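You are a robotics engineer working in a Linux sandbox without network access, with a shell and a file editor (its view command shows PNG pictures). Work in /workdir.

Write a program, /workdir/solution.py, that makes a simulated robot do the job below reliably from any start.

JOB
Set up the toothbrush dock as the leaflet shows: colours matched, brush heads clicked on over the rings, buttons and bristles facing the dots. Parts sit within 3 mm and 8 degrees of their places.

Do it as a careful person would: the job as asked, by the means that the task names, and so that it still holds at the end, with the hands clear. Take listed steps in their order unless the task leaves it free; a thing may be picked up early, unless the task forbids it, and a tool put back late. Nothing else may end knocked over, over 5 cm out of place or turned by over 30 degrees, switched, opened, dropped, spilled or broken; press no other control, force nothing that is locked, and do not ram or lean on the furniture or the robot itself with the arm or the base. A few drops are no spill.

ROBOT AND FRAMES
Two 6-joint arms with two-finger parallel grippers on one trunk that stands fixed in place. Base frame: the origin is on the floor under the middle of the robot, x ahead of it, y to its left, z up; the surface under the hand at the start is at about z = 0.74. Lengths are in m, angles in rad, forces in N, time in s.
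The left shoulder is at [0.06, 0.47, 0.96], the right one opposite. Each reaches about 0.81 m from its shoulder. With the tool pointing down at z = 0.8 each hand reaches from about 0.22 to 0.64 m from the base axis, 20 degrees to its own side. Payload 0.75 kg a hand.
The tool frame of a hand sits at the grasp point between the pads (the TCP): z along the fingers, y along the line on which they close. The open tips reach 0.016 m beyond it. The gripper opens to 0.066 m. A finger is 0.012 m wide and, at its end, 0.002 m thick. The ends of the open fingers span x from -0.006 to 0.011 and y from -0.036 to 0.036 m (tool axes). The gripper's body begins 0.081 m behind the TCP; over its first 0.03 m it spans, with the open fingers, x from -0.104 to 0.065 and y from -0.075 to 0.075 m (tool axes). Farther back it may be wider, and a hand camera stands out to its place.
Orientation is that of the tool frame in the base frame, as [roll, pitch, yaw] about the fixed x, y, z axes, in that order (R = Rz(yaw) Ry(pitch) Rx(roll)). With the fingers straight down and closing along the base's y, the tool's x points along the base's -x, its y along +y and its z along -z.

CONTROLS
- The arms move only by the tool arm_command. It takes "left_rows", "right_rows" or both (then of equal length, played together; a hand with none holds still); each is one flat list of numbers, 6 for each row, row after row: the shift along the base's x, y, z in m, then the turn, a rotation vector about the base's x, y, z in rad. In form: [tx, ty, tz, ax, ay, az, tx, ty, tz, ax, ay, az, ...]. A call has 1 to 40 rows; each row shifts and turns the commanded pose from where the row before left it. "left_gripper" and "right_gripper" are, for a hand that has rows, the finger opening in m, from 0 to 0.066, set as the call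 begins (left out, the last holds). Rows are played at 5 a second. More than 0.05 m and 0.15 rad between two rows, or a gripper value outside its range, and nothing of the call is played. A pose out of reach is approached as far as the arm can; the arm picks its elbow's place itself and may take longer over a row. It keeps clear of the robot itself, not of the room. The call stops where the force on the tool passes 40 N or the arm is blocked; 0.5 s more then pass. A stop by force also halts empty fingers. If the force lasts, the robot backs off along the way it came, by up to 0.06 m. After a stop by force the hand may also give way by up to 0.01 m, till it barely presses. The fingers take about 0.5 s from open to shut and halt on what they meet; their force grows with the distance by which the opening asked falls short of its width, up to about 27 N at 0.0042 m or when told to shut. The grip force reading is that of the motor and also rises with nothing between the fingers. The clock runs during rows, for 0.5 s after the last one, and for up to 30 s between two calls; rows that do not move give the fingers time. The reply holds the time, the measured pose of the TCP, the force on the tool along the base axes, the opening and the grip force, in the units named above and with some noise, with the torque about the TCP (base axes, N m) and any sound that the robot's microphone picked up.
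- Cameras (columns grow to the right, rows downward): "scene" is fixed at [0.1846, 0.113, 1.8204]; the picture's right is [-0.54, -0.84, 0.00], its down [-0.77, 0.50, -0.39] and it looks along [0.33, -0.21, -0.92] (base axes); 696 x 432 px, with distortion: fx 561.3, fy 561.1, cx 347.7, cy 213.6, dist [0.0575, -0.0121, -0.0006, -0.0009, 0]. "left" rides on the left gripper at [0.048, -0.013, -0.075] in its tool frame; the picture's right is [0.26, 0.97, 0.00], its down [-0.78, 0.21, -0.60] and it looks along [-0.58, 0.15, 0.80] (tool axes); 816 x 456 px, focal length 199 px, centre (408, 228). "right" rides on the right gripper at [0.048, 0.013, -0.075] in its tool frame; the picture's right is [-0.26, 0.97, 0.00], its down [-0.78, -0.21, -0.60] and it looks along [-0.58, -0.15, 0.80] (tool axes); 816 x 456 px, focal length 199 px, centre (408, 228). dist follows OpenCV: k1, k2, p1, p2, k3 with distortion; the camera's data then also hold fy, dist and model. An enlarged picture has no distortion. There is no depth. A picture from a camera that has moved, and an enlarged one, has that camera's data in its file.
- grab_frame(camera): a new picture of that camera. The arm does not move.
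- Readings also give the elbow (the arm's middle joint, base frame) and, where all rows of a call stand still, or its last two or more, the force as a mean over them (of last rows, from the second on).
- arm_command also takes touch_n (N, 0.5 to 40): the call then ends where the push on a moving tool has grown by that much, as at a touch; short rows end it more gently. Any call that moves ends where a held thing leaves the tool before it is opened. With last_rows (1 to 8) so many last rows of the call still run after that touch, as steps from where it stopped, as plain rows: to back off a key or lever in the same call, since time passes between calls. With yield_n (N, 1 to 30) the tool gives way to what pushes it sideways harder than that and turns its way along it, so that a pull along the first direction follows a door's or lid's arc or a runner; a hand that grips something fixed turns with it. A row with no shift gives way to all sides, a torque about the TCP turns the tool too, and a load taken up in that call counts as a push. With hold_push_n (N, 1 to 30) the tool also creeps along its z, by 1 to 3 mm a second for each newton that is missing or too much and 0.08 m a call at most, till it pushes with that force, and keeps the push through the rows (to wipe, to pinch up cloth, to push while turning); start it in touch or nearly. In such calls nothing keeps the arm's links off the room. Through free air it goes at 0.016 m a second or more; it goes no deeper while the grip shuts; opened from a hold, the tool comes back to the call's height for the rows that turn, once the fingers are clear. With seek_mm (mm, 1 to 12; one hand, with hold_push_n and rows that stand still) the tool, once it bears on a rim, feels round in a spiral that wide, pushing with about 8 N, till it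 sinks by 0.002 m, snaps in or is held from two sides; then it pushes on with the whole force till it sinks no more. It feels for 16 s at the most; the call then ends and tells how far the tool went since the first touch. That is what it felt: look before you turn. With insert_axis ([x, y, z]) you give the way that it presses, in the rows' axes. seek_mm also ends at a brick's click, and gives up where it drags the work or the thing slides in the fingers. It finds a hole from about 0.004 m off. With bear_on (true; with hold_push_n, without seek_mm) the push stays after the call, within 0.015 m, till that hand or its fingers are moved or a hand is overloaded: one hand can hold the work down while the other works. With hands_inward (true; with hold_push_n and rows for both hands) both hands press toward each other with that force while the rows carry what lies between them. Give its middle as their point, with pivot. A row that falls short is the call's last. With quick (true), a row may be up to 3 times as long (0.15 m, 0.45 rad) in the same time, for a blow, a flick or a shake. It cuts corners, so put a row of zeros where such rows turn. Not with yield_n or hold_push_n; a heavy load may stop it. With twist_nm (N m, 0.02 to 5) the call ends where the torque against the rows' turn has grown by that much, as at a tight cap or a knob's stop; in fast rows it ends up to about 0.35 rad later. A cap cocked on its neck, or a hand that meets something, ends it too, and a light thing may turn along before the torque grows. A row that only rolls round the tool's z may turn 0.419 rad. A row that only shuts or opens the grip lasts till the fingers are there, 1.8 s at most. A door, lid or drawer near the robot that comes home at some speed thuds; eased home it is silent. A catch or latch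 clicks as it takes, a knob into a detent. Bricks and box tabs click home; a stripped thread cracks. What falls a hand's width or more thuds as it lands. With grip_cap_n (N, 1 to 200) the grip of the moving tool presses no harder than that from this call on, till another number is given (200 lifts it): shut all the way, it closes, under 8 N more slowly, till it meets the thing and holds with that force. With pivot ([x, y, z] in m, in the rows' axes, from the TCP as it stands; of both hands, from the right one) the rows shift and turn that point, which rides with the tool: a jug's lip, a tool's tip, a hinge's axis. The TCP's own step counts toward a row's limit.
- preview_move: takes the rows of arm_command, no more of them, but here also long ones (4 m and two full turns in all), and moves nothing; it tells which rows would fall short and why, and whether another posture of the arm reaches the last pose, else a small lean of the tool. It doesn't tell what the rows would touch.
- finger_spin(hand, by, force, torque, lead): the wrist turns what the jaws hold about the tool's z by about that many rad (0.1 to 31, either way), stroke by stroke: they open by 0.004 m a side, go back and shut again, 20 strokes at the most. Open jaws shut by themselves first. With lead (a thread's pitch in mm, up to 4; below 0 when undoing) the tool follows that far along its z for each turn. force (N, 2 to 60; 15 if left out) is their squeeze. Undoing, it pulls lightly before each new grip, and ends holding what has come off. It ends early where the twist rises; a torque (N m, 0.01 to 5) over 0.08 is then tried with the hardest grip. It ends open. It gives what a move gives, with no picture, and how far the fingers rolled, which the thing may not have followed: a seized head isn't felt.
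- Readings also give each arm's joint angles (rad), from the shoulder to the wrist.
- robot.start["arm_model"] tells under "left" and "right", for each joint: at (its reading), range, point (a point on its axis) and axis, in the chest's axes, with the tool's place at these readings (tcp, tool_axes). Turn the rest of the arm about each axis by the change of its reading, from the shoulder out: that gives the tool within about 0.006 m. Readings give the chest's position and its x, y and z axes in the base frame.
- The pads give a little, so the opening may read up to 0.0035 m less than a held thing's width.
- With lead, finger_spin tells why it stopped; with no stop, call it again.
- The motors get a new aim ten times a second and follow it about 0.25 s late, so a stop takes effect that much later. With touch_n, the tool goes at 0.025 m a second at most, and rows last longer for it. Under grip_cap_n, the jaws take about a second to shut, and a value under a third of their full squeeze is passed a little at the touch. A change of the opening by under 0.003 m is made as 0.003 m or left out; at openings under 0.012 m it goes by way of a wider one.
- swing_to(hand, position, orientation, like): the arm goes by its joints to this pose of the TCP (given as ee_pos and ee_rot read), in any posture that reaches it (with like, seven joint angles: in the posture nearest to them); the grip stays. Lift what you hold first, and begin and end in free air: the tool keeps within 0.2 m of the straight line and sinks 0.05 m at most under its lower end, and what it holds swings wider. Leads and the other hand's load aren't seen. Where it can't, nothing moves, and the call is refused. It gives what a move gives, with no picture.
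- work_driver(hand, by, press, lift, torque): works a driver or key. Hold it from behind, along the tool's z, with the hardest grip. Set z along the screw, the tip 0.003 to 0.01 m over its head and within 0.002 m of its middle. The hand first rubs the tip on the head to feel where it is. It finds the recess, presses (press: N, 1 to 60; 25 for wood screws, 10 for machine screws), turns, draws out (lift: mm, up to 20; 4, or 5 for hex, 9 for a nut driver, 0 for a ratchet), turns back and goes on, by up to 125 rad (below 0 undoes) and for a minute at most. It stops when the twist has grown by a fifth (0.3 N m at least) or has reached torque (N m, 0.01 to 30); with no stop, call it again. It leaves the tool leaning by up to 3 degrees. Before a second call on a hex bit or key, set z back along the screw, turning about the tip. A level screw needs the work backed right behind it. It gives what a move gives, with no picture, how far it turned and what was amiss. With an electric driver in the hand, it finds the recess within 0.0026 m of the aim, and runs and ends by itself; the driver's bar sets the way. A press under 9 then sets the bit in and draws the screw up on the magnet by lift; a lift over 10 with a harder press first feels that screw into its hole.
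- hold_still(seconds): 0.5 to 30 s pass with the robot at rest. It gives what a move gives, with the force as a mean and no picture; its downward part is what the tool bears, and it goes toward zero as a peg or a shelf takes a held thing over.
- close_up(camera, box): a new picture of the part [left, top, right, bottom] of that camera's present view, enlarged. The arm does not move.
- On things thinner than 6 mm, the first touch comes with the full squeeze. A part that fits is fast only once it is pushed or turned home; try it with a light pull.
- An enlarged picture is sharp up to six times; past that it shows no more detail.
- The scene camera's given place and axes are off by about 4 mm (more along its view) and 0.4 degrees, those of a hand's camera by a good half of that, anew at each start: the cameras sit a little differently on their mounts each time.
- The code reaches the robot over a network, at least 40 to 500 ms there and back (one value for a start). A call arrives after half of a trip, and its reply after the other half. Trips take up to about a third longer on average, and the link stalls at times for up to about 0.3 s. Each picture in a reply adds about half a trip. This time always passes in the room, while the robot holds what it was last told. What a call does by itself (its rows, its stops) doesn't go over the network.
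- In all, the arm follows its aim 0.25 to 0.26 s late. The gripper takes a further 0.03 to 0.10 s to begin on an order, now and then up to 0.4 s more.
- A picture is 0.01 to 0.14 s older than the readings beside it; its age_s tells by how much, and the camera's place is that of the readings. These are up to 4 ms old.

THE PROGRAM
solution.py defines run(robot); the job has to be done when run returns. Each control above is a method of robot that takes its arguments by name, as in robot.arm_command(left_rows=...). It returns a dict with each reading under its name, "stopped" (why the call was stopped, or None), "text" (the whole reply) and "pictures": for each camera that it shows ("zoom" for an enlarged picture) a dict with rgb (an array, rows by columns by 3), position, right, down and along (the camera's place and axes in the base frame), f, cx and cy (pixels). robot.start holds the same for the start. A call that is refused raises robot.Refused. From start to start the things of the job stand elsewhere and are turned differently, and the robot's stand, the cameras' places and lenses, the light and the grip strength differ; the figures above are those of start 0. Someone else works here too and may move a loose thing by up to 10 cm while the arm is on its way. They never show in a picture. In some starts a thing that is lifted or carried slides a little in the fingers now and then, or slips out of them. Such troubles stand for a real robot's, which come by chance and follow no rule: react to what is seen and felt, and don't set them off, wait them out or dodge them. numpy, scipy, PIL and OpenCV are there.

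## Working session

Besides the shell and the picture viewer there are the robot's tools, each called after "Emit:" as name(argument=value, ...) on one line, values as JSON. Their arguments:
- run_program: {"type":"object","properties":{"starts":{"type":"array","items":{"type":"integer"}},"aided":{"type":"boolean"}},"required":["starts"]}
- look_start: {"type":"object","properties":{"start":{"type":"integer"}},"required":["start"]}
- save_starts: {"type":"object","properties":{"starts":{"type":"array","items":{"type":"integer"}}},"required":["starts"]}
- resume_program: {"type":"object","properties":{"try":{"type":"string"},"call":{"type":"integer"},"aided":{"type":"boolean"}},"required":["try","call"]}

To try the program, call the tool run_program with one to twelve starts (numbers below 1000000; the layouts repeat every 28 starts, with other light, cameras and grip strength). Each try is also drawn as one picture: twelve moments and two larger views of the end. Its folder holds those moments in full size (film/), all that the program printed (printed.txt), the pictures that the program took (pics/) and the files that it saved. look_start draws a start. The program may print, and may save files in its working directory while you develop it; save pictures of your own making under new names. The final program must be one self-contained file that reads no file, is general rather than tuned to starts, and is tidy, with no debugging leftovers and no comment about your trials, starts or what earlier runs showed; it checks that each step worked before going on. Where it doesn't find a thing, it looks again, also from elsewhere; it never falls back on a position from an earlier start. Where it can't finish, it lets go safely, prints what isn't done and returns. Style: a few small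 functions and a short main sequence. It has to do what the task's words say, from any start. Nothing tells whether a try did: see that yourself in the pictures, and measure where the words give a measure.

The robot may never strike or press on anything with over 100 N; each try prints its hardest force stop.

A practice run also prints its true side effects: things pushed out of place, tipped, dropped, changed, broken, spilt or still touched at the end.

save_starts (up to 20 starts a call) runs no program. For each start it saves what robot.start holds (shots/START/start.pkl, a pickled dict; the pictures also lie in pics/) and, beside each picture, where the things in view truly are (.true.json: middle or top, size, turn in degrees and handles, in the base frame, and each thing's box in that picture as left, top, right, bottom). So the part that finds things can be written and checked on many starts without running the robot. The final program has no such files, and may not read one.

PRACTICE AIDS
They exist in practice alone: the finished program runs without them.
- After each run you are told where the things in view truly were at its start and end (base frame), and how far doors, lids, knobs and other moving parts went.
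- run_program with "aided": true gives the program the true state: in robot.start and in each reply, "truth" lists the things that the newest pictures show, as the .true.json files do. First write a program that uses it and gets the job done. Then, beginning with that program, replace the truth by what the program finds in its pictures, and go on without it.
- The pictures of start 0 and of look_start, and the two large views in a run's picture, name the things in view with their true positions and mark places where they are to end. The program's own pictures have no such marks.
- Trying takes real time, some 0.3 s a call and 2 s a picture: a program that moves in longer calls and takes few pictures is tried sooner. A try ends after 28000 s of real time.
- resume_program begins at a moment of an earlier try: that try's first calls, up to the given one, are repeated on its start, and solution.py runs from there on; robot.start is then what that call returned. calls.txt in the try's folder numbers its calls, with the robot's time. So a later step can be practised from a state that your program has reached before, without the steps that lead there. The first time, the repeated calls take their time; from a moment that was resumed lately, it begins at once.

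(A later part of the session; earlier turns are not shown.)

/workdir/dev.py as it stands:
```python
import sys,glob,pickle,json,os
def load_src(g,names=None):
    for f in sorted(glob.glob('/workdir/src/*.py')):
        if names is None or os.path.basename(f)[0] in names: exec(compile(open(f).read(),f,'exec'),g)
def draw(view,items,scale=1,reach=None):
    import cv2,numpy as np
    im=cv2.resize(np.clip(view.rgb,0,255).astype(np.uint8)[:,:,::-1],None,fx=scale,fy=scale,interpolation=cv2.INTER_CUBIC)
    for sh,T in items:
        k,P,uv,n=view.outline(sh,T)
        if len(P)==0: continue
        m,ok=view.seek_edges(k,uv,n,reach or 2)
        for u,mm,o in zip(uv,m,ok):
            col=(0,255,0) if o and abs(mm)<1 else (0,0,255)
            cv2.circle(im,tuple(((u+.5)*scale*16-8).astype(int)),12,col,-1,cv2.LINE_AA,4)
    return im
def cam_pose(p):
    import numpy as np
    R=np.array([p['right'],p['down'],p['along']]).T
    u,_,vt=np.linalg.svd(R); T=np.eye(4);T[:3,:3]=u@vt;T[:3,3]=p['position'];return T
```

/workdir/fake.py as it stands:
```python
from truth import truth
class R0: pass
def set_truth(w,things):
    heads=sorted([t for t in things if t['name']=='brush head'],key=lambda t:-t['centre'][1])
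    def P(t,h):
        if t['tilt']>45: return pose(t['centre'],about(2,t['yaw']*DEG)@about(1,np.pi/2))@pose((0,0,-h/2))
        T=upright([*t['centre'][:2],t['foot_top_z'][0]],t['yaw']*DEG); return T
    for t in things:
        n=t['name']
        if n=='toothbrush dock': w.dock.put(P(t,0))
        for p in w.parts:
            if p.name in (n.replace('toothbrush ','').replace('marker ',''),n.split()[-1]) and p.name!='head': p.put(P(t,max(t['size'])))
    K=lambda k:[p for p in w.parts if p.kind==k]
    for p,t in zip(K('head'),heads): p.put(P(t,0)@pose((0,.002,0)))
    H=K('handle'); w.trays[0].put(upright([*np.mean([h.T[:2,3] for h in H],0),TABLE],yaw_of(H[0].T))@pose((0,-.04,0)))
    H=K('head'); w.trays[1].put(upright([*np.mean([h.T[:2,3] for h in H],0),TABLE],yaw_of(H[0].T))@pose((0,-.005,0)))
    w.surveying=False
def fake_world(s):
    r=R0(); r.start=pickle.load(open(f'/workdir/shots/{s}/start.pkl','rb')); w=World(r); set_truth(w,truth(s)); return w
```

```bash
cd /workdir && ls && wc -l src/*.py && cat solution.py xa.py xb.py
```

```text
__pycache__
bun.py
bundle.py
dev.py
dockobs.pkl
errdata.pkl
fake.py
g.sh
kin.py
mont.py
o1.txt
o2.txt
off.py
old
p1.py
patch.py
pics
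runs
s.sh
shots
solution.py
src
start0
t_b.py
t_c.py
t_col.py
t_dock.py
t_err.py
t_err2.py
t_ex.py
t_ex2.py
t_f.py
t_f2.py
t_f3.py
t_f4.py
t_fr.py
t_fr2.py
t_fr3.py
t_g.py
t_gl.py
t_gl2.py
t_h.py
t_hb.py
t_hv.py
t_k.py
t_lay.py
t_p1.py
t_p2.py
t_parts.py
t_plan.py
t_plan2.py
t_prop.py
t_q.py
t_rg.py
t_top.py
t_v.py
truth.py
v
vis0.py
x0.py
xa.py
xb.py
xc.py
   73 src/a_geom.py
  138 src/b_shape.py
  204 src/c_parts.py
  195 src/d_view.py
  168 src/e_arm.py
   77 src/f_world.py
  162 src/g_plan.py
   89 src/h_move.py
  231 src/i_find.py
  279 src/j_work.py
 1616 total
exec(open('/workdir/xa.py').read()); load_src(globals()); exec(open('/workdir/xb.py').read())
def job(robot):
    w=World(Counted(robot)); t=time.time()
    persist(w,calibrate); checkpoint(w,'calib %.0f'%(time.time()-t))
    persist(w,survey); checkpoint(w,'survey %.0f'%(time.time()-t))
    for step in w.steps:
        for seat in sorted(step,key=lambda s:-norm(s.T[:3,3]-w.arms[1].shoulder)):
            persist(w,carry,seat); checkpoint(w,seat.name+' %.0f'%(time.time()-t))
    for a in w.arms: park(w,a)
    print('== DONE')
def run(robot):
    import traceback
    try: job(robot)
    except Failure as f: print('!! FAILURE',f)
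    except Exception: print('!! CRASH',traceback.format_exc())
import sys; sys.path.insert(0,'/workdir')
from dev import *
from x0 import print,tool_R
import pickle,time
# experiment helpers
exec(open('/workdir/fake.py').read())
np.set_printoptions(precision=1,suppress=True,linewidth=170)
N=[0]; NOTES=[]
class Counted:
    def __init__(s,robot,n=0): s._r,s.n=robot,n; s.start=robot.start; s.Refused=robot.Refused; s.truth={}; s.pics=0
    def __getattr__(s,k):
        f=getattr(s._r,k)
        def g(**a):
            s.n+=1; r=f(**a); s.last=r
            for p in r.get('pictures',{}).values(): p['call']=s.n
            return r
        return g
_vi=View.__init__
def vi(self,picture,*a,**k):
    _vi(self,picture,*a,**k); self.picture=picture; self.white=a[1] if len(a)>1 else (1,1,1)
View.__init__=vi
def keep(view,thing,T,tag):
    N[0]+=1; im=draw(view,[(thing.shape,T)]); cv2.putText(im,tag,(5,448),0,.6,(0,255,255),2); cv2.imwrite('t%03d.jpg'%N[0],im,[1,80])
    pic=dict(view.picture); pic['rgb']=cv2.imencode('.jpg',pic['rgb'],[1,97])[1]
    pickle.dump((pic,view.T,view.white,[(getattr(s,'tag','x'),B) for s,B in view.blockers],thing.name,T,thing.T),open('t%03d.pkl'%N[0],'wb'))
    print('  t%03d c%d'%(N[0],pic.get('call',0)),tag)
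def note(view,thing,T,seen,due,whole,good,lead):
    keep(view,thing,T,'%s %s %d/%d/%d col %.2f z%.1f at %s yaw %.0f tilt %.0f lead %.0f'%(thing.name,['no','maybe','OK'][good],seen,due,whole,colour_score(view,thing.shape,T),view.f[0]/199.3,T[:3,3]*1e3,yaw_of(T)/DEG,tilt_of(T)/DEG,lead))
_track=track
def track(view,thing,*a,**k):
    T,share=_track(view,thing,*a,**k)
    keep(view,thing,T,'%s %.2f %s z%.1f'%(thing.name,share,gap(thing.T,T)*1e3,view.f[0]/199.3))
    return T,share
_ti=Thing.__init__
def ti(self,name,shape,*a):
    _ti(self,name,shape,*a); shape.tag=name
Thing.__init__=ti
_fs=finger_shape
def finger_shape(o):
    s=_fs(o); s.tag=o; return s
def load_view(f):
    pic,T,white,bl,name,Tf,T0=pickle.load(open(f,'rb')); pic['rgb']=cv2.imdecode(pic['rgb'],1)
    w=load_view.__dict__.setdefault('w',None) or fake_world(0); load_view.w=w
    th={t.name:t for t in [w.dock]+w.trays+w.parts}
    return View(pic,T,white,[(th[t].shape if isinstance(t,str) else finger_shape(t),B) for t,B in bl if not isinstance(t,str) or t in th]),th[name],Tf,T0
def sound(arm): return [l for l in arm.reply['text'].split('\n') if not l.startswith(('left','right','time','chest','head pan'))]
def checkpoint(w,tag=''):
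    r=w.robot; objs=[w.dock]+w.trays+w.parts+w.arms; idx=lambda o:None if o is None else objs.index(o)
    st={'things':[(t.place,idx(t.carrier),getattr(t,'facing',0)) for t in objs[:-2]],'white':[w.white[a] for a in w.arms],'stands':[(t.name,t.place) for t in w.stands],
      'seats':[idx(s.part) for st in w.steps for s in st],'surveying':w.surveying,
      'arms':[{k:(v if k!='load' else idx(v)) for k,v in a.__dict__.items() if k not in('robot',)} for a in w.arms]}
    for a in st['arms']: a['reply']={k:v for k,v in a['reply'].items() if k!='pictures'}; a['lens']={'f':a['lens']['f'],'rgb':np.zeros(a['lens']['rgb'].shape,bool)[:,:,:0]}
    pickle.dump(st,open('ck%03d.pkl'%r.n,'wb')); print('== checkpoint',r.n,tag)
def restore(robot,run,n):
    import glob as G
    st=pickle.load(open(G.glob(f'/workdir/runs/{run}*/ck{n:03d}.pkl')[0],'rb')); w=fake_world(27); w.robot=Counted(robot,n) if robot else None
    objs=[w.dock]+w.trays+w.parts+w.arms; ob=lambda i:None if i is None else objs[i]
    for t,(T,c,f) in zip(objs,st['things']): t.place,t.carrier,t.facing=T,ob(c),f
    for s,i in zip([s for x in w.steps for s in x],st['seats']): s.part=ob(i)
    w.white=dict(zip(w.arms,st['white'])); w.surveying=st['surveying']; w.stands=[]
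    for name,T in st['stands']: t=Thing(name,stand_shape(*STANDS[name.split()[0]])); t.put(T); w.stands.append(t)
    for a,d in zip(w.arms,st['arms']):
        a.__dict__.update(d); a.robot=w.robot; a.load=ob(d['load'])
    return w
LOG=[]
_send=Arm.send
def send(self,aims,*a,**k):
    try: _send(self,aims,*a,**k)
    finally:
        r=self.reply; LOG.append((self.side,self.joints(aims[-1]),self.read.copy(),np.r_[r[self.side+'_wrist_force'],r[self.side+'_wrist_torque']],self.shoulder,self.offset.copy(),len(aims))); pickle.dump(LOG,open('log.pkl','wb'))
        if sound(self) or r['stopped']: print('  !! c%d'%self.robot.n,self.side,sound(self),r['stopped'])
Arm.send=send
FL=[]
_follow=Arm.follow
def follow(self,path,*a,**k):
    b,s0=self.read.copy(),self.slack.copy()
    _follow(self,path,*a,**k)
    FL.append((self.side,b,np.array(path)-self.offset,s0,self.read.copy(),self.slack.copy(),k.get('touching',False))); pickle.dump(FL,open('fl.pkl','wb'))
Arm.follow=follow
def which_start(robot):
    return int(os.path.basename(os.getcwd()).split('start')[-1]) if 'start' in os.getcwd() else None
```

```bash
cd /workdir && cat src/a_geom.py src/b_shape.py src/c_parts.py
```

```text
from contextlib import suppress

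import cv2
import numpy as np
from scipy.ndimage import gaussian_filter1d
from scipy.optimize import least_squares
from scipy.spatial import ConvexHull
from scipy.spatial.transform import Rotation

MM = 1e-3
DEG = np.pi / 180
UP = np.array([0.0, 0.0, 1.0])
TABLE = 0.74


# ---------------------------------------------------------------- poses

def pose(p=(0, 0, 0), turn=(0, 0, 0)):
    """4x4 pose from a position and a rotation vector or matrix."""
    T = np.eye(4)
    turn = np.asarray(turn, float)
    T[:3, :3] = turn if turn.ndim == 2 else cv2.Rodrigues(turn)[0]
    T[:3, 3] = p
    return T


def inv(T):
    return pose(-T[:3, :3].T @ T[:3, 3], T[:3, :3].T)


def apply(T, P):
    return np.asarray(P, float) @ T[:3, :3].T + T[:3, 3]


def rotvec(R):
    return Rotation.from_matrix(R[:3, :3]).as_rotvec()


def gap(A, B):
    """Shift and turn (base axes) that lead from pose A to pose B."""
    return np.r_[B[:3, 3] - A[:3, 3], rotvec(B[:3, :3] @ A[:3, :3].T)]


def moved(T, step):
    return pose(T[:3, 3] + step[:3], pose(turn=step[3:])[:3, :3] @ T[:3, :3])


def shifted(T, shift):
    return pose(shift) @ T


def upright(p, yaw=0.0):
    return pose(p, UP * yaw)


def yaw_of(T):
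    return np.arctan2(T[1, 0] - T[0, 1], T[0, 0] + T[1, 1])


def tilt_of(T):
    return np.arccos(np.clip(T[2, 2], -1, 1))


def wrap(a):
    return (a + np.pi) % (2 * np.pi) - np.pi


def unit(v):
    return v / np.maximum(np.linalg.norm(v, axis=-1, keepdims=True), 1e-12)


def norm(v):
    return np.linalg.norm(v, axis=-1)


# ---------------------------------------------------------------- shapes

def section(level, at, angle):
    """Points of a rounded rectangle (z, half x, half y, corner radius; mm) with these outward normals."""
    z, a, b, r = level if len(level) == 4 else (level[0],) + (level[1],) * 3
    c, s = np.cos(angle), np.sin(angle)
    return np.c_[at[0] + (a - r) * np.sign(c) + r * c, at[1] + (b - r) * np.sign(s) + r * s, z + 0 * c] * MM


def circle(radius, z, n=6, at=(0, 0)):
    angle = (np.arange(n) + 0.2) * 2 * np.pi / n
    return list(np.c_[at[0] + radius * np.cos(angle), at[1] + radius * np.sin(angle), np.full(n, z)])


class Shape:
    """A part as its picture edges and as the convex solids that hide things. Sizes are given in mm.

    Each edge has a kind: what lies on its inner side (a colour, 'light', 'dark' or 'any')."""
    FACETS = np.arange(16) * np.pi / 8 + 1e-6
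    AROUND = np.arange(360) * DEG + 1e-6

    def __init__(self):
        self.curves, self.walls, self.solids, self.blocks, self.corners, self.marks = [], [], [], [], [], []

    def line(self, kind, a, b, out, step=2.0):
        a, b = np.array(a) * MM, np.array(b) * MM
        n = max(2, int(norm(b - a) / MM / step))
        P = a + (b - a) * ((np.arange(n) + 0.5) / n)[:, None]
        self.curves.append((kind, P, np.tile(unit(b - a), (n, 1)), np.tile(out, (n, 1)), 0, None))

    def rim(self, kind, level, at=(0, 0), end=0, frame=None, step=2.0):
        """A closed edge. At a top or bottom end (1, -1) it only counts in the outline, on a side's frame only from the front."""
        ring = section(level, at, np.r_[self.AROUND, 1e-6])
        way = np.r_[0, np.cumsum(norm(np.diff(ring, axis=0)))]
        n = max(20, int(way[-1] / MM / step))
        s = (np.arange(n) + 0.5) / n * way[-1]
        P = np.array([np.interp(s, way, ring[:, i]) for i in range(3)]).T
        angle = np.interp(s, way, np.arange(361) * DEG)
        out = np.c_[np.cos(angle), np.sin(angle), 0 * angle]
        along = np.cross(UP, out)
        if frame is not None:
            P, along, out = apply(frame, P), along @ frame[:3, :3].T, out @ frame[:3, :3].T
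        self.curves.append((kind, P, along, out, end, frame))

    def body(self, kind, levels, at=(0, 0), step=2.0):
        """A stack of frusta; their outlines count as edges unless kind is None."""
        for low, high in zip(levels, levels[1:]):
            A, B = section(low, at, self.FACETS), section(high, at, self.FACETS)
            N = self.wall_normals(A, B, self.FACETS)
            self.solids.append((np.r_[N, [UP, -UP]], np.r_[(N * A).sum(1), B[0, 2], -A[0, 2]]))
            half = (np.maximum(A.max(0), B.max(0)) - np.r_[at, 0] * MM)[:2]
            self.blocks.append([*np.multiply(at, MM), *half, max(low[-1], high[-1]) * MM, A[0, 2], B[0, 2]])
            if kind:
                A, B = section(low, at, self.AROUND), section(high, at, self.AROUND)
                self.walls.append((kind, A, B, self.wall_normals(A, B, self.AROUND), step))

    def hull(self, corners):
        self.corners.append(np.array(corners) * MM)
        planes = np.unique(ConvexHull(self.corners[-1]).equations.round(7), axis=0)
        self.solids.append((planes[:, :3], -planes[:, 3]))

    def mark(self, kind, inside, outside):
        """Points that show this colour from all sides, and points around that should not."""
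        for points, weight in ((inside, 1), (outside, -0.8)):
            self.marks += [(kind, np.array(p) * MM, weight / len(points)) for p in points]

    @property
    def tints(self):
        return {kind for kind, _, _ in self.marks}

    @property
    def heart(self):
        """The middle of the coloured marks."""
        return np.mean([p for _, p, weight in self.marks if weight > 0], 0)

    def distance(self, P):
        """How far points (own frame) lie outside the solids."""
        found = np.full(P.shape[:-1], np.inf)
        for x, y, a, b, r, low, high in self.blocks:
            u, v = np.abs(P[..., 0] - x) - (a - r), np.abs(P[..., 1] - y) - (b - r)
            side = np.hypot(np.maximum(u, 0), np.maximum(v, 0)) - r
            end = np.maximum(low - P[..., 2], P[..., 2] - high)
            found = np.minimum(found, np.hypot(np.maximum(side, 0), np.maximum(end, 0)) + np.minimum(np.maximum(side, end), 0))
        return found

    def points(self, margin=0.0):
        """Points all round the solids."""
        return np.concatenate([section(np.array([z, a + margin, b + margin, r + margin]) / MM, (x / MM, y / MM), self.FACETS)
                               for x, y, a, b, r, low, high in self.blocks for z in (low - margin, high + margin)])

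    @property
    def middle(self):
        return UP * max(block[6] for block in self.blocks) / 2

    def balls(self):
        """Spheres (x, y, z, radius) that fill the solids."""
        found = []
        for x, y, a, b, _, low, high in self.blocks:
            r = max(a, b)
            inset = min(r, (high - low) / 2)
            found += [(x, y, z, r) for z in np.linspace(low + inset, high - inset, 1 + int((high - low) / max(r, 0.008)))]
        return np.array(found)

    @staticmethod
    def wall_normals(A, B, angle):
        return unit(np.cross(np.c_[-np.sin(angle), np.cos(angle), 0 * angle], B - A))

    def edges(self, eye):
        """Kinds, points, tangents and outward directions of the edges seen from eye (own frame), fewer where seen end on."""
        found = []
        for kind, P, along, out, end, frame in self.curves:
            keep = ((eye - P) * out).sum(1) * (eye - P)[:, 2] * end <= 0
            if frame is not None:
                keep &= unit(eye - P) @ frame[:3, 2] > 0.2
            found.append((kind, P[keep], along[keep], out[keep] + end * UP))
        for kind, A, B, N, step in self.walls:
            facing = ((eye - A) * N).sum(1) > 0
            for i in np.flatnonzero(facing != np.roll(facing, 1)):
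                n = max(2, int(norm(B[i] - A[i]) / MM / step))
                P = A[i] + (B[i] - A[i]) * ((np.arange(n) + 0.5) / n)[:, None]
                found.append((kind, P, np.tile(unit(B[i] - A[i]), (n, 1)), np.tile(N[i], (n, 1))))
        kinds = np.concatenate([np.full(len(f[1]), f[0], "U8") for f in found])
        P, along, out = (np.concatenate([f[i] for f in found]) for i in (1, 2, 3))
        across = np.minimum(1.5 * norm(np.cross(along, unit(P - eye))), 1)
        keep = (np.diff(np.cumsum(across).round(), prepend=0) > 0) & ~self.hides(eye, P, -0.35 * MM)
        return kinds[keep], P[keep], along[keep], out[keep]

    def hides(self, eye, P, margin):
        """Which points lie behind the solids, grown by margin, as seen from eye (own frame)."""
        hidden = np.zeros(len(P), bool)
        for N, d in self.solids:
            rate = (P - eye) @ N.T
            t = (d + margin - N @ eye) / np.where(np.abs(rate) < 1e-12, 1e-12, rate)
            enter = np.where(rate < 0, t, 0).max(1)
            hidden |= enter < np.minimum(np.where(rate >= 0, t, 1).min(1), 1)
        return hidden


# ---------------------------------------------------------------- the parts

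TINTS = {"teal": (-0.5, 0.27), "pink": (0.27, -0.06), "blue": (-0.17, 0.48), "yellow": (0.12, -0.85),
         "green": (-0.2, -0.18), "orange": (0.36, -0.62), "sky": (-0.45, 0.45)}
TINTS = {name: np.array(value) for name, value in TINTS.items()}
SOCKETS = {"teal": -86, "pink": -42, "blue": 2, "yellow": 46}
STANDS = {"handle": (18, 16, 11, 12), "head": (1, 1, 1, 14)}
DOCK_FLOOR, TRAY_FLOOR = 22 * MM, 5 * MM


def dock_shape():
    s = Shape()
    s.rim("light", (19.1, 148, 44, 20.4), end=1, step=4)
    s.rim("light", (4.3, 148, 44, 20.4), end=-1, step=4)
    s.body(None, [(4, 148, 44, 20.4), (19, 148, 44, 20.4), (21.5, 145, 41, 18)])
    for colour, x in SOCKETS.items():
        s.rim(colour, (22, 6), (x, -26), step=1.2)
        s.mark(colour, circle(2, 22, 3, (x, -26)), circle(14, 22, 4, (x, -26)))
        s.rim("dark", (40.8, 13.5, 11.5, 8.1), (x, 6))
        s.rim("light", (41.4, 17.1, 15.1, 11.6), (x, 6))
        s.body(None, [(22, 17.1, 15.1, 11.6), (41, 17.1, 15.1, 11.6)], (x, 6))
    for at, top, inner, outer in (((-126, 6), 35.7, 10.4, 13.8), ((110, 0), 29.5, 25.5, 28.9)):
        s.rim("dark", (top - 0.7, inner), at)
        s.rim("light", (top, outer), at)
        s.body(None, [(22, outer), (top - 0.5, outer)], at)
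    return s


def handle_shape(colour):
    s, face = Shape(), pose(turn=(np.pi / 2, 0, 0))
    s.body(colour, [(0, 12.83, 10.87, 7.9), (118, 12.88, 10.93, 8)])
    s.body(colour, [(119.5, 9.88), (125, 8.76)], step=1)
    s.body("any", [(125, 5), (132.3, 5)], step=0.7)
    s.body("any", [(134.5, 1.85), (148, 1.85)], step=0.7)
    s.rim(colour, (1.3, 12.83, 10.87, 7.9), end=-1)
    s.rim("any", (118, 12.88, 10.93, 8))
    s.rim("any", (125, 8.76), step=1.3)
    s.rim("any", (125, 5), end=-1, step=1)
    s.rim("any", (132.3, 5), step=1)
    s.rim("light", (11.3, 5.6, 25.25, 5.59), (0, 78.2), frame=face)
    s.rim("dark", (12, 4), (0, 94.4), frame=face, step=1.2)
    s.mark(colour, circle(7, 20, 2) + circle(7, 45, 3) + circle(7, 112, 3) + [(0, 0, 8), (0, 0, 120)],
           circle(26, 60, 4) + [(0, 0, -20), (0, 0, 150)])
    return s


def ring_shape(colour, s=None, z=0):
    """A ring by itself, or added to another shape at a height."""
    s = s or Shape()
    s.body(colour, [(z + 0.4, 8.75), (z + 7.5, 8.75)], step=0.8)
    s.rim(colour, (z + 0.4, 8.75), end=-1, step=0.8)
    s.rim(colour, (z + 7.5, 8.75), end=1, step=0.8)
    s.rim("any", (z + 7.3, 5.3), step=1)
    s.mark(colour, circle(7, z + 5), circle(18, z + 4))
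    return s


def head_shape():
    s, tufts, at = Shape(), (4, 4.66, 1), (0, -6.8)
    s.body("any", [(0, 6.92), (16, 6.98), (26, 6.32), (36, 3.73), (58, 3.03)], step=1)
    s.rim("any", (0, 6.92), end=-1, step=0.7)
    s.body("any", [(59, 5.4, 2.4, 2), (78.5, 4.87, 2.5, 1.5), (80, 4, 1.3, 1.2)], step=1)
    s.rim("any", (80, 4, 1.3, 1.2), end=1, step=0.8)
    s.body("sky", [(60.2, *tufts), (78.1, *tufts)], at, step=1)
    s.rim("sky", (60.2, *tufts), at, end=-1, step=0.7)
    s.rim("sky", (78.1, *tufts), at, end=1, step=0.7)
    s.mark("sky", [(0, -6, z) for z in (62, 69, 75)], circle(18, 69, 4) + [(0, -6, 45)])
    return s


def timer_shape():
    s = Shape()
    for low, high in ((0.5, 10), (69.8, 79.5)):
        s.body("orange", [(low, 10), (high, 10)], step=1)
        s.rim("orange", (low, 10), end=-1, step=1)
        s.rim("orange", (high, 10), end=1, step=1)
    s.body(None, [(10, 8.5), (69.8, 8.5)])
    s.mark("orange", circle(5, 5, 3) + circle(5, 75, 3) + [(0, 0, 17), (0, 0, 23)],
           circle(22, 5, 3) + circle(22, 75, 3) + [(0, 0, 57), (0, 0, 63)])
    return s


def beaker_shape():
    s = Shape()
    s.body("green", [(0, 25), (82, 25)])
    s.rim("green", (0, 25), end=-1)
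    s.rim("green", (82, 25), end=1)
    s.rim("any", (82, 22.2), end=1)
    s.mark("green", circle(19, 6) + circle(19, 76), circle(40, 6) + circle(40, 76))
    return s


def tray_shape():
    s = Shape()
    s.rim("dark", (10, 105, 130, 12), end=1, step=5)
    s.rim("dark", (0, 105, 130, 12), end=-1, step=5)
    for at, a, b in (((103, 0), 2, 130), ((-103, 0), 2, 130), ((0, 128), 105, 2), ((0, -128), 105, 2)):
        s.body(None, [(0, a, b, 1), (10, a, b, 1)], at)
    border = np.array([(x, y, 0) for x in (-1, -0.4, 0.4, 1) for y in (-1, -0.4, 0.4, 1) if max(abs(x), abs(y)) == 1])
    s.mark("shade", border * [95, 120, 0], border * [117, 142, 0])
    return s


def stand_shape(a, b, r, height):
    s = Shape()
    s.body(None, [(0, a, b, r), (height, a, b, r)])
    return s


def finger_shape(opening):
    """Both fingers in the tool's frame."""
    s = Shape()
    for side in (-1, 1):
        def place(points):
            return [(x, side * (opening / MM / 2 + out), z) for x, out, z in points]
        s.line("dark", *place([(-1.9, 0, 15.5), (-20.9, 5, -40)]), (-1, 0, 0), step=1.5)
        s.line("dark", *place([(-1.9, 0, 15.5), (8.1, 0, 15.5)]), (0, 0, 1), step=0.7)
        s.line("dark", *place([(8.1, 1, 15.5), (17.3, 21, -30)]), (1, side, 0), step=1.5)
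        s.hull(place([(x, out, 15.5) for x in (-1.9, 8.1) for out in (0, 1.5)]
                     + [(-25, 6.5, -54), (-25, 25, -54), (-20, 23, -36), (19, 5, -38), (19, 23, -36)]))
        s.hull(place([(x, out, z) for x, z in ((19, -38), (26, -46), (26, -56), (18, -82), (-18, -82), (-25, -54))
                      for out in (6, 26)]))
    return s


FINGER_BALLS = np.array([(x, out, z, r) for xs, out, z, r in (
    ((-1, 3, 7), 1, 14.5, 1), ((-2.5, 3, 7.5), 2.3, 8, 2.2), ((-4.5, 2, 7.5), 4.5, 0, 3.5), ((-6, 1, 8), 7.5, -10, 5),
    ((-8, 8.5), 10.5, -22, 7), ((-11, 10), 14, -36, 9), ((-14, 1, 16), 16, -51, 10), ((-7, 7), 17, -66, 11))
    for x in xs]) * MM
BODY_BALLS = np.array([(x, y, -87, 17) for x in (-10, 10) for y in range(-63, 64, 21)]
                      + [(0, 0, -118, 36), (0, 0, -155, 40), (0, 0, -200, 45), (-50, 0, -115, 30), (-80, 0, -110, 35),
                         (48, 13, -87, 20), (48, -13, -87, 20)]) * MM


def hand_balls(opening):
    """Spheres (x, y, z, radius) that fill the gripper."""
    finger = FINGER_BALLS + [0, opening / 2, 0, 0]
    return np.r_[finger, finger * [1, -1, 1, 1], BODY_BALLS]


def standing(turns, span=2 * np.pi):
    return [upright(0 * UP, span * k / turns) for k in range(turns)]


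def lying(radius, rolls=(0,), turns=36):
    return [T @ pose(UP * radius * MM, (np.pi / 2, 0, 0)) @ pose(turn=UP * roll * DEG) for T in standing(turns) for roll in rolls]


class Thing:
    """Something on the table, with the stances in which it may rest.

    Its pose T is None while unknown, and follows what carries it."""

    def __init__(self, name, shape, stances=(), keyed=False):
        self.name, self.shape, self.stances, self.keyed = name, shape, stances, keyed
        self.kind, self.carrier, self.place = name.split()[-1], None, None

    @property
    def T(self):
        if self.carrier is None:
            return self.place
        return None if self.carrier.T is None else self.carrier.T @ self.place

    def put(self, T, carrier=None):
        self.carrier, self.place = carrier, T if carrier is None else inv(carrier.T) @ T


class Part(Thing):
    """A thing to be seated. grips lists for the fingers: height, width and depth (mm), turns about its axis (degrees), cost."""

    def __init__(self, name, shape, stances, grips, squeeze=200, keyed=False):
        super().__init__(name, shape, stances, keyed)
        self.grips, self.squeeze, self.failed = grips, squeeze, []


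class Seat:
    """A place on a base for one of some parts, reached by an insertion of this depth that gets tight at entry."""

    def __init__(self, name, base, at, depth, parts, entry=None):
        self.name, self.base, self.at, self.depth, self.parts = name, base, pose(np.array(at) * MM), depth * MM, parts
        self.entry, self.part = (entry or depth) * MM, None

    @property
    def T(self):
        return self.at if self.base is None else self.base.T @ self.at


def leaflet_steps(dock):
    """The seats, grouped by the leaflet's steps."""
    any_turn, once = range(0, 360, 15), standing(1)
    handle_grips = [(z, width, 9.5, turns, cost) for width, turns in ((26, (90, 270)), (22, (0, 180)))
                    for z, cost in ((106, 2.5), (90, 0.5), (76, 0), (58, 0.5))]
    head_grips = [(12, 14, 6.5, any_turn, 0), (12, 14, 3.5, any_turn, 3)]
    handles = {c: Part(c + " handle", handle_shape(c), once + lying(11), handle_grips, keyed=True) for c in SOCKETS}
    rings = {c: Part(c + " ring", ring_shape(c), once + lying(8.75, turns=4), [(4, 17.5, 3.5, any_turn, 0)]) for c in SOCKETS}
    heads = [Part("head", head_shape(), standing(8) + lying(7, (90, 270)), head_grips, keyed=True) for _ in SOCKETS]
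    beaker = Part("beaker", beaker_shape(), once + lying(25), [(z, 50, 9.5, any_turn, 0) for z in (68, 50)], squeeze=10)
    timer = Part("timer", timer_shape(), once + lying(10), [(74, 20, 7.5, any_turn, 0)])
    return [[Seat(c + " handle", dock, (x, 6, 22), 20, [handles[c]]) for c, x in SOCKETS.items()],
            [Seat(c + " ring", handles[c], (0, 0, 125), 24, [rings[c]], entry=8.5) for c in SOCKETS],
            [Seat(c + " brush head", handles[c], (0, 0, 133), 16, heads) for c in SOCKETS],
            [Seat("beaker", dock, (110, 0, 22), 8, [beaker]), Seat("timer", dock, (-126, 6, 22), 14, [timer])]]
```

```bash
cd /workdir && cat src/d_view.py src/e_arm.py
```

```text
# ---------------------------------------------------------------- pictures

FAINT = 0.05


def tint(rgb):
    """Colour without its brightness: red against green, and blue against both."""
    r, g, b = np.moveaxis(np.log(np.asarray(rgb, np.float32) + 12), -1, 0)
    return np.stack([(r - g) * 0.707, (b - (r + g) / 2) * 0.816], -1)


def sample(image, uv):
    """Values of an image at an array (rows x columns x 2) of pixel places."""
    uv = uv.astype(np.float32)
    return cv2.remap(image, uv[..., 0], uv[..., 1], cv2.INTER_LINEAR, borderMode=cv2.BORDER_REPLICATE)


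class View:
    """A picture with the pose of its camera and the shapes that may stand in the way."""

    def __init__(self, picture, T, white=(1, 1, 1), blockers=()):
        self.rgb = picture["rgb"].astype(np.float32) / np.float32(white)
        self.f = np.array([picture["f"], picture.get("fy", picture["f"])])
        self.centre = np.array([picture["cx"], picture["cy"]]) - 0.5
        if "dist" in picture:
            K = np.array([[self.f[0], 0, self.centre[0]], [0, self.f[1], self.centre[1]], [0, 0, 1]])
            self.rgb = cv2.undistort(self.rgb, K, np.array(picture["dist"], float))
        self.size = np.array(self.rgb.shape[1::-1])
        self.T, self.blockers = T, list(blockers)
        self.soft = cv2.GaussianBlur(self.rgb, (0, 0), 0.8)
        self.tint, self.planes = tint(self.soft), {}

    @property
    def eye(self):
        return self.T[:3, 3]

    def project(self, P):
        q = apply(inv(self.T), P)
        return q[..., :2] / np.maximum(q[..., 2:], 1e-3) * self.f + self.centre

    def ray(self, uv):
        q = (np.asarray(uv, float) - self.centre) / self.f
        return unit(np.concatenate([q, np.ones(q.shape[:-1] + (1,))], -1)) @ self.T[:3, :3].T

    def at_height(self, uv, z):
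        d = self.ray(uv)
        return self.eye + d * ((z - self.eye[2]) / np.minimum(d[..., 2:], -1e-3))

    def shows(self, P, border=3, skip=None):
        uv = self.project(P)
        seen = ((uv > border) & (uv < self.size - 1 - border)).all(-1)
        for shape, T in self.blockers:
            if shape is not skip:
                seen &= ~shape.hides(apply(inv(T), self.eye), apply(inv(T), P), 0.8 * MM)
        return seen

    def plane(self, kind):
        """An image that is high where the picture looks like this kind."""
        if kind not in self.planes:
            if kind == "any":
                value = np.log(self.soft + 12)
            elif kind in ("light", "dark"):
                value = np.log(self.soft.mean(2) + 12) * (-1.5 if kind == "dark" else 1.5)
            elif kind == "shade":
                level = np.log(self.soft.mean(2) + 12)
                value = np.clip((np.percentile(level[:len(level) // 2], 60) - level) / 0.5, 0, 0.9)
            else:
                hue = unit(TINTS[kind])
                along, across = self.tint @ hue, np.abs(self.tint @ [-hue[1], hue[0]])
                value = np.clip((along - 1.6 * across) / norm(TINTS[kind]), 0, 0.9)
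            self.planes[kind] = value.astype(np.float32)
        return self.planes[kind]

    def outline(self, shape, T):
        """The edges of a shape at pose T that this picture should show, with pixels and normals."""
        kinds, P, along, out = shape.edges(apply(inv(T), self.eye))
        W = apply(T, P)
        uv = self.project(W)
        tangent = unit(self.project(apply(T, P + 0.1 * MM * along)) - uv)
        normal = tangent @ np.array([[0, 1], [-1, 0]])
        normal *= np.sign((normal * (self.project(apply(T, P + 0.1 * MM * out)) - uv)).sum(1))[:, None]
        keep = self.shows(W, skip=shape)
        return kinds[keep], P[keep], uv[keep], normal[keep]

    def contrast(self, kinds, uv, normal, width):
        """How well each place (edges x trials x 2) looks like its edge."""
        score = np.zeros(uv.shape[:2], np.float32)
        for kind in set(kinds):
            rows = kinds == kind
            off = normal[rows, None] * width
            step, change = (sample(self.plane(k), uv[rows] - off) - sample(self.plane(k), uv[rows] + off) for k in (kind, "any"))
            score[rows] = norm(change) if kind == "any" else step + (kind in TINTS) * np.clip(step, 0, 0.05) * 8 * norm(change)
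        return score

    def seek_edges(self, kinds, uv, normal, reach):
        """For each edge point, how far along its normal the picture has that edge, and whether it does."""
        s = np.arange(-reach - 4, reach + 4.1, 0.5)
        places = uv[:, None] + normal[:, None] * s[:, None]
        score = self.contrast(kinds, places, normal, 1.5)
        rows = np.arange(len(uv))
        best = (np.minimum(score, 0.5 + 0.1 * score) * np.exp(-0.5 * (s / reach) ** 2) * (np.abs(s) <= reach)).argmax(1)
        best = np.clip(best, 8, len(s) - 9)
        side = normal[:, None, ::-1] * [1, -1]
        profile = sum(sample(self.rgb, places + k * side) for k in (-1, 0, 1))
        colour = unit(profile[rows, best + 5] - profile[rows, best - 5])
        slope = gaussian_filter1d((profile * colour[:, None]).sum(2), 1.8, axis=1, order=1)
        near = best[:, None] + np.arange(-5, 6)
        peak = near[rows, slope[rows[:, None], near].argmax(1)]
        a, b, c = (slope[rows, peak + k] for k in (-1, 0, 1))
        sub = np.clip(0.5 * (a - c) / np.minimum(a - 2 * b + c, -1e-6), -1, 1)
        return s[peak] + 0.5 * sub, (score[rows, best] > FAINT) & (np.abs(peak - best) < 5)


def best_shift(view, shape, T, reach):
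    """The pose T, moved across the view by up to reach pixels to where its outline matches best."""
    kinds, P, uv, normal = view.outline(shape, T)
    if len(P) < 8:
        return T
    every = slice(None, None, 1 + len(P) // 160)
    step = max(1.5, reach / 24)
    grid = np.stack(np.meshgrid(*[np.arange(-reach, reach + 0.1, step)] * 2), -1).reshape(-1, 2)
    middle = apply(T, P.mean(0))
    nearness = norm(middle - view.eye) / norm(apply(T, P[every]) - view.eye)
    score = view.contrast(kinds[every], uv[every, None] + grid * nearness[:, None, None], normal[every], max(2.0, step))
    weight = np.array([1.0 if k in TINTS else 0.4 for k in kinds[every]])
    score = weight @ np.clip(score, -0.1, 0.5) / weight.sum() * (1 - 0.15 * (norm(grid) / reach) ** 2)
    ray = view.ray(view.project(middle) + grid[score.argmax()])
    return shifted(T, view.eye + ray * norm(middle - view.eye) - middle)


def fit(view, shape, T, spread, reach, prior=None):
    """Refine the pose T of a shape on its edges in a view.

    spread is how far (m, rad; base axes) it may differ from prior."""
    prior = T if prior is None else prior
    stiff = 1 / np.asarray(spread, float)
    for r in reach:
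        kinds, P, uv, normal = view.outline(shape, T)
        if len(P) < 8:
            break
        miss, ok = view.seek_edges(kinds, uv, normal, r)
        slopes = [((view.project(apply(moved(T, d), P)) - uv) * normal).sum(1) for d in np.eye(6) * 1e-5]
        J, miss = np.array(slopes).T[ok] / 1e-5, miss[ok]
        step = np.zeros(6)
        for scale in np.geomspace(r, max(0.4, r / 5), 6):
            w = 0.5 / (1 + ((miss - J @ step) / scale) ** 2) ** 2
            step = np.linalg.solve((J.T * w) @ J + np.diag(stiff ** 2), (J.T * w) @ miss + stiff ** 2 * gap(T, prior))
        T = moved(T, step)
    return T


def support(view, shape, T):
    """How many edge points of a shape the picture shows where they belong, and how many it should show."""
    kinds, _, uv, normal = view.outline(shape, T)
    if len(uv) == 0:
        return np.zeros(2, int)
    miss, ok = view.seek_edges(kinds, uv, normal, 2)
    return np.array([(ok & (np.abs(miss) < 1)).sum(), len(uv)])


def share(view, shape, T):
    seen, due = support(view, shape, T)
    return seen / max(due, 16)


def colour_score(view, shape, T, free=1):
    """How well the colours match the marks of a shape, up to 0.9. free masks out what is known to be something else."""
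    planes = {kind: view.plane(kind) * free for kind in shape.tints}
    return sum(weight * sample(planes[kind], view.project(apply(T, p))[None, None])[0, 0] for kind, p, weight in shape.marks) / len(planes)


def proposals(view, shape, stances, free, count):
    """The scores and poses on the table, near the camera, at which the colours of a wide view suit a shape best."""
    cell, levels = 3 * MM, {}
    xs, ys = (view.eye[i] + np.arange(-130, 131) * cell for i in (0, 1))
    grid = np.stack(np.meshgrid(xs, ys, 0, indexing="ij"), -1)[:, :, 0]

    def level(kind, z):
        if (kind, z) not in levels:
            levels[kind, z] = sample(view.plane(kind) * free, view.project(grid + UP * (TABLE + (z + 1) * cell)))
        return levels[kind, z]

    scores = np.zeros((len(stances),) + grid.shape[:2], np.float32)
    for score, stance in zip(scores, stances):
        for kind, p, weight in shape.marks:
            x, y, z = np.rint(apply(stance, p) / cell).astype(int)
            score += weight * np.roll(level(kind, z), (-x, -y), (0, 1))
    best = scores.max(0) / len(shape.tints)
    best[(norm(grid[..., :2] - view.eye[:2]) > 0.33) | (grid[..., 0] > 0.8) | (grid[..., 0] < 0.18)] = 0
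    for _ in range(count):
        i, j = np.unravel_index(best.argmax(), best.shape)
        yield best[i, j], shifted(stances[scores[:, i, j].argmax()], grid[i, j] + UP * TABLE)
        best[norm(grid - grid[i, j]) < 0.03] = 0


# ---------------------------------------------------------------- arms

UPPER_ARM, FOREARM, HAND = np.array([0.06, 0.0, 0.3]), 0.3, 0.1998
TOOL_AXES = np.array([[0, 0, 1], [0, 1, 0], [-1, 0, 0]], float)
JOINT_LOW = np.array([-3.05, -1.81, 0.04, -3.05, 0.0, -3.05])
JOINT_HIGH = np.array([3.05, 1.22, 3.1, 3.05, 2.19, 3.05])
STIFFNESS = np.array([200, 290, 350, 70, 200, 70])
JOINT_STEP = np.array([0.06, 0.06, 0.07, 0.11, 0.11, 0.13])
OPEN = 0.066


def about(axis, angle):
    """Rotation matrices about the x, y or z axis (0, 1, 2)."""
    R = np.zeros(np.shape(angle) + (3, 3))
    i, j = (axis + 1) % 3, (axis + 2) % 3
    R[..., axis, axis] = 1
    R[..., i, i] = R[..., j, j] = np.cos(angle)
    R[..., j, i], R[..., i, j] = np.sin(angle), -np.sin(angle)
    return R


def forward(shoulder, q):
    """Tool poses for joint angles (... x 6)."""
    q = np.moveaxis(np.asarray(q, float), -1, 0)
    upper = about(2, q[0]) @ about(1, q[1])
    fore = upper @ about(1, q[2] - np.pi / 2)
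    T = np.zeros(q.shape[1:] + (4, 4))
    T[..., :3, :3] = fore @ about(0, q[3]) @ about(1, q[4]) @ about(0, q[5]) @ TOOL_AXES
    T[..., :3, 3] = shoulder + upper @ UPPER_ARM + FOREARM * fore[..., 0] + HAND * T[..., :3, 2]
    T[..., 3, 3] = 1
    return T


def backward(shoulder, T):
    """Joint angles for tool poses; out of reach the elbow comes out straight."""
    w = T[..., :3, 3] - HAND * T[..., :3, 2] - shoulder
    a, d, crook = norm(UPPER_ARM), norm(w), np.arctan2(UPPER_ARM[0], UPPER_ARM[2])
    elbow = np.arccos(np.clip((d ** 2 - a ** 2 - FOREARM ** 2) / (2 * a * FOREARM), -1, 1))
    lean = np.arccos(w[..., 2] / d) - np.arctan2(FOREARM * np.sin(elbow), a + FOREARM * np.cos(elbow))
    q = [np.arctan2(w[..., 1], w[..., 0]), lean - crook, elbow + crook]
    M = np.swapaxes(about(2, q[0]) @ about(1, q[1] + q[2] - np.pi / 2), -1, -2) @ T[..., :3, :3] @ TOOL_AXES.T
    return np.stack(q + [np.arctan2(M[..., 1, 0], -M[..., 2, 0]), np.arccos(np.clip(M[..., 0, 0], -1, 1)),
                         np.arctan2(M[..., 0, 1], M[..., 0, 2])], -1)


def jacobian(shoulder, q, point=(0, 0, 0)):
    """How a point of the tool shifts, and the tool turns, with each joint."""
    T = forward(shoulder, q + np.r_[np.zeros((1, 6)), np.eye(6) * 1e-5]) @ pose(point)
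    return np.array([gap(T[0], B) for B in T[1:]]).T / 1e-5


def friction(q):
    """For each joint: how far its aim must be set off against gravity, and its dead band to either side."""
    elbow = UPPER_ARM[0] * np.cos(q[1]) + UPPER_ARM[2] * np.sin(q[1])
    fore = FOREARM * np.sin(q[1] + q[2])
    hand = 0.09 * (np.sin(q[1] + q[2]) * np.cos(q[4]) + np.cos(q[1] + q[2]) * np.sin(q[4]) * np.cos(q[3]))
    on_elbow = 9.8 * fore + 6.4 * hand
    on_shoulder = 17.2 * elbow + on_elbow
    sag = np.array([0, -3.7 * on_shoulder, -3.0 * on_elbow, 0, 0, 0])
    return sag * 1e-3, np.array([2.0, 7 + 2.1 * on_shoulder, 2.3 * on_elbow, 1.5, 1.5, 1.5]) * 1e-3


def camera_pose(picture):
    axes = np.array([picture["right"], picture["down"], picture["along"]], float).T
    return pose(picture["position"], Rotation.from_matrix(axes).as_matrix())


class Retry(Exception):
    """A step did not work out; look again and plan anew."""


class Lost(Retry):
    """A thing is not where it was."""

    def __init__(self, thing):
        super().__init__("the " + thing.name + " is not where it was")
        self.thing = thing


class Failure(Exception):
    """The job cannot be carried on."""


class Arm:
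    """One arm, driven by its joints' true angles: the readings plus the offsets that the camera has shown."""

    def __init__(self, robot, side):
        self.robot, self.side = robot, side
        start = robot.start
        self.shoulder = np.add(start["chest position"], np.array(start["arm_model"][side]["point"][1]) @ start["chest axes"])
        self.offset, self.slack = np.zeros(6), np.zeros(6)
        self.load, self.snapped = None, False
        self.take(start)
        self.aim = self.aim_for(self.read, self.slack)
        self.mount = self.given_mount = inv(self.T) @ camera_pose(start["pictures"][side])
        self.lens = start["pictures"][side]

    def take(self, reply):
        read = pose(reply[self.side + "_ee_pos"], Rotation.from_euler("xyz", reply[self.side + "_ee_rot"]).as_matrix())
        self.read, self.width = backward(self.shoulder, read), reply[self.side + "_grip_width"]
        self.reply, self.snapped = reply, self.snapped or "heard: snap" in reply.get("text", "")

    @property
    def q(self):
        return self.read + self.offset

    @property
    def T(self):
        """The tool's pose."""
        return forward(self.shoulder, self.q)

    def joints(self, T):
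        return backward(self.shoulder, T)

    def aim_for(self, read, slack):
        return forward(self.shoulder, read + friction(read)[0] + slack)

    def send(self, aims, opening=None, **options):
        """Plays the rows that lead from the present aim through these."""
        rows = []
        for aim in aims:
            step = gap(self.aim, aim)
            n = int(max(norm(step[:3]) / 0.049, norm(step[3:]) / 0.148)) + 1
            rows, self.aim = rows + [step / n] * n, aim
        if opening is not None:
            options[self.side + "_gripper"] = float(np.clip(opening, 0, OPEN))
        for i in range(0, len(rows), 40):
            self.take(self.robot.arm_command(**{self.side + "_rows": np.ravel(rows[i:i + 40]).tolist()}, **options))
            if self.reply["stopped"]:
                self.aim = forward(self.shoulder, self.read)
                raise Retry(self.reply["stopped"])

    def grip(self, opening, squeeze=200):
        self.send([self.aim], opening, grip_cap_n=squeeze)

    def follow(self, path, opening=None, extra=0, touching=False):
        """Moves through a list of joint angles, one a row, with the aims set ahead by the joints' friction.

        What is then still missing is put down to friction, unless the tool may be touching something."""
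        begin, read, slack, aims = self.read, self.read, self.slack, []
        for q in path:
            step = q - self.offset - read
            slack = np.where(np.abs(step) > 4e-4, np.sign(step) * friction(read + step)[1], slack)
            if not aims and len(path) > 1 and not touching:
                aims.append(self.aim_for(read, slack))
            read = read + step
            aims.append(self.aim_for(read, slack + extra))
        self.send(aims, opening)
        band = friction(self.read)[1]
        went = (np.abs(self.read - begin) > 4e-3) & (np.abs(slack) > 0.99 * friction(read)[1]) & (slack * (self.read - begin) > 0)
        self.slack = np.where(went, np.sign(slack) * band, np.clip(slack + read - self.read, -band, band))
        if not touching:
            self.aim = self.aim_for(self.read, self.slack)

    def line(self, start, goal, step):
        """Joint angles along a straight line of the tool."""
        way = gap(start, goal)
        n = int(max(norm(way[:3]) / step, norm(way[3:]) / (5 * step))) + 1
        return self.joints(np.array([moved(start, way * (k + 1) / n) for k in range(n)]))

    def glide(self, goal, step=0.012, **options):
        self.follow(self.line(self.T, goal, step), **options)

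    def yielding(self, point, force):
        """How far the soft joints give way to a force that the tool puts on this point."""
        return jacobian(self.shoulder, self.q, apply(inv(self.T), point))[:3].T @ force / STIFFNESS
```

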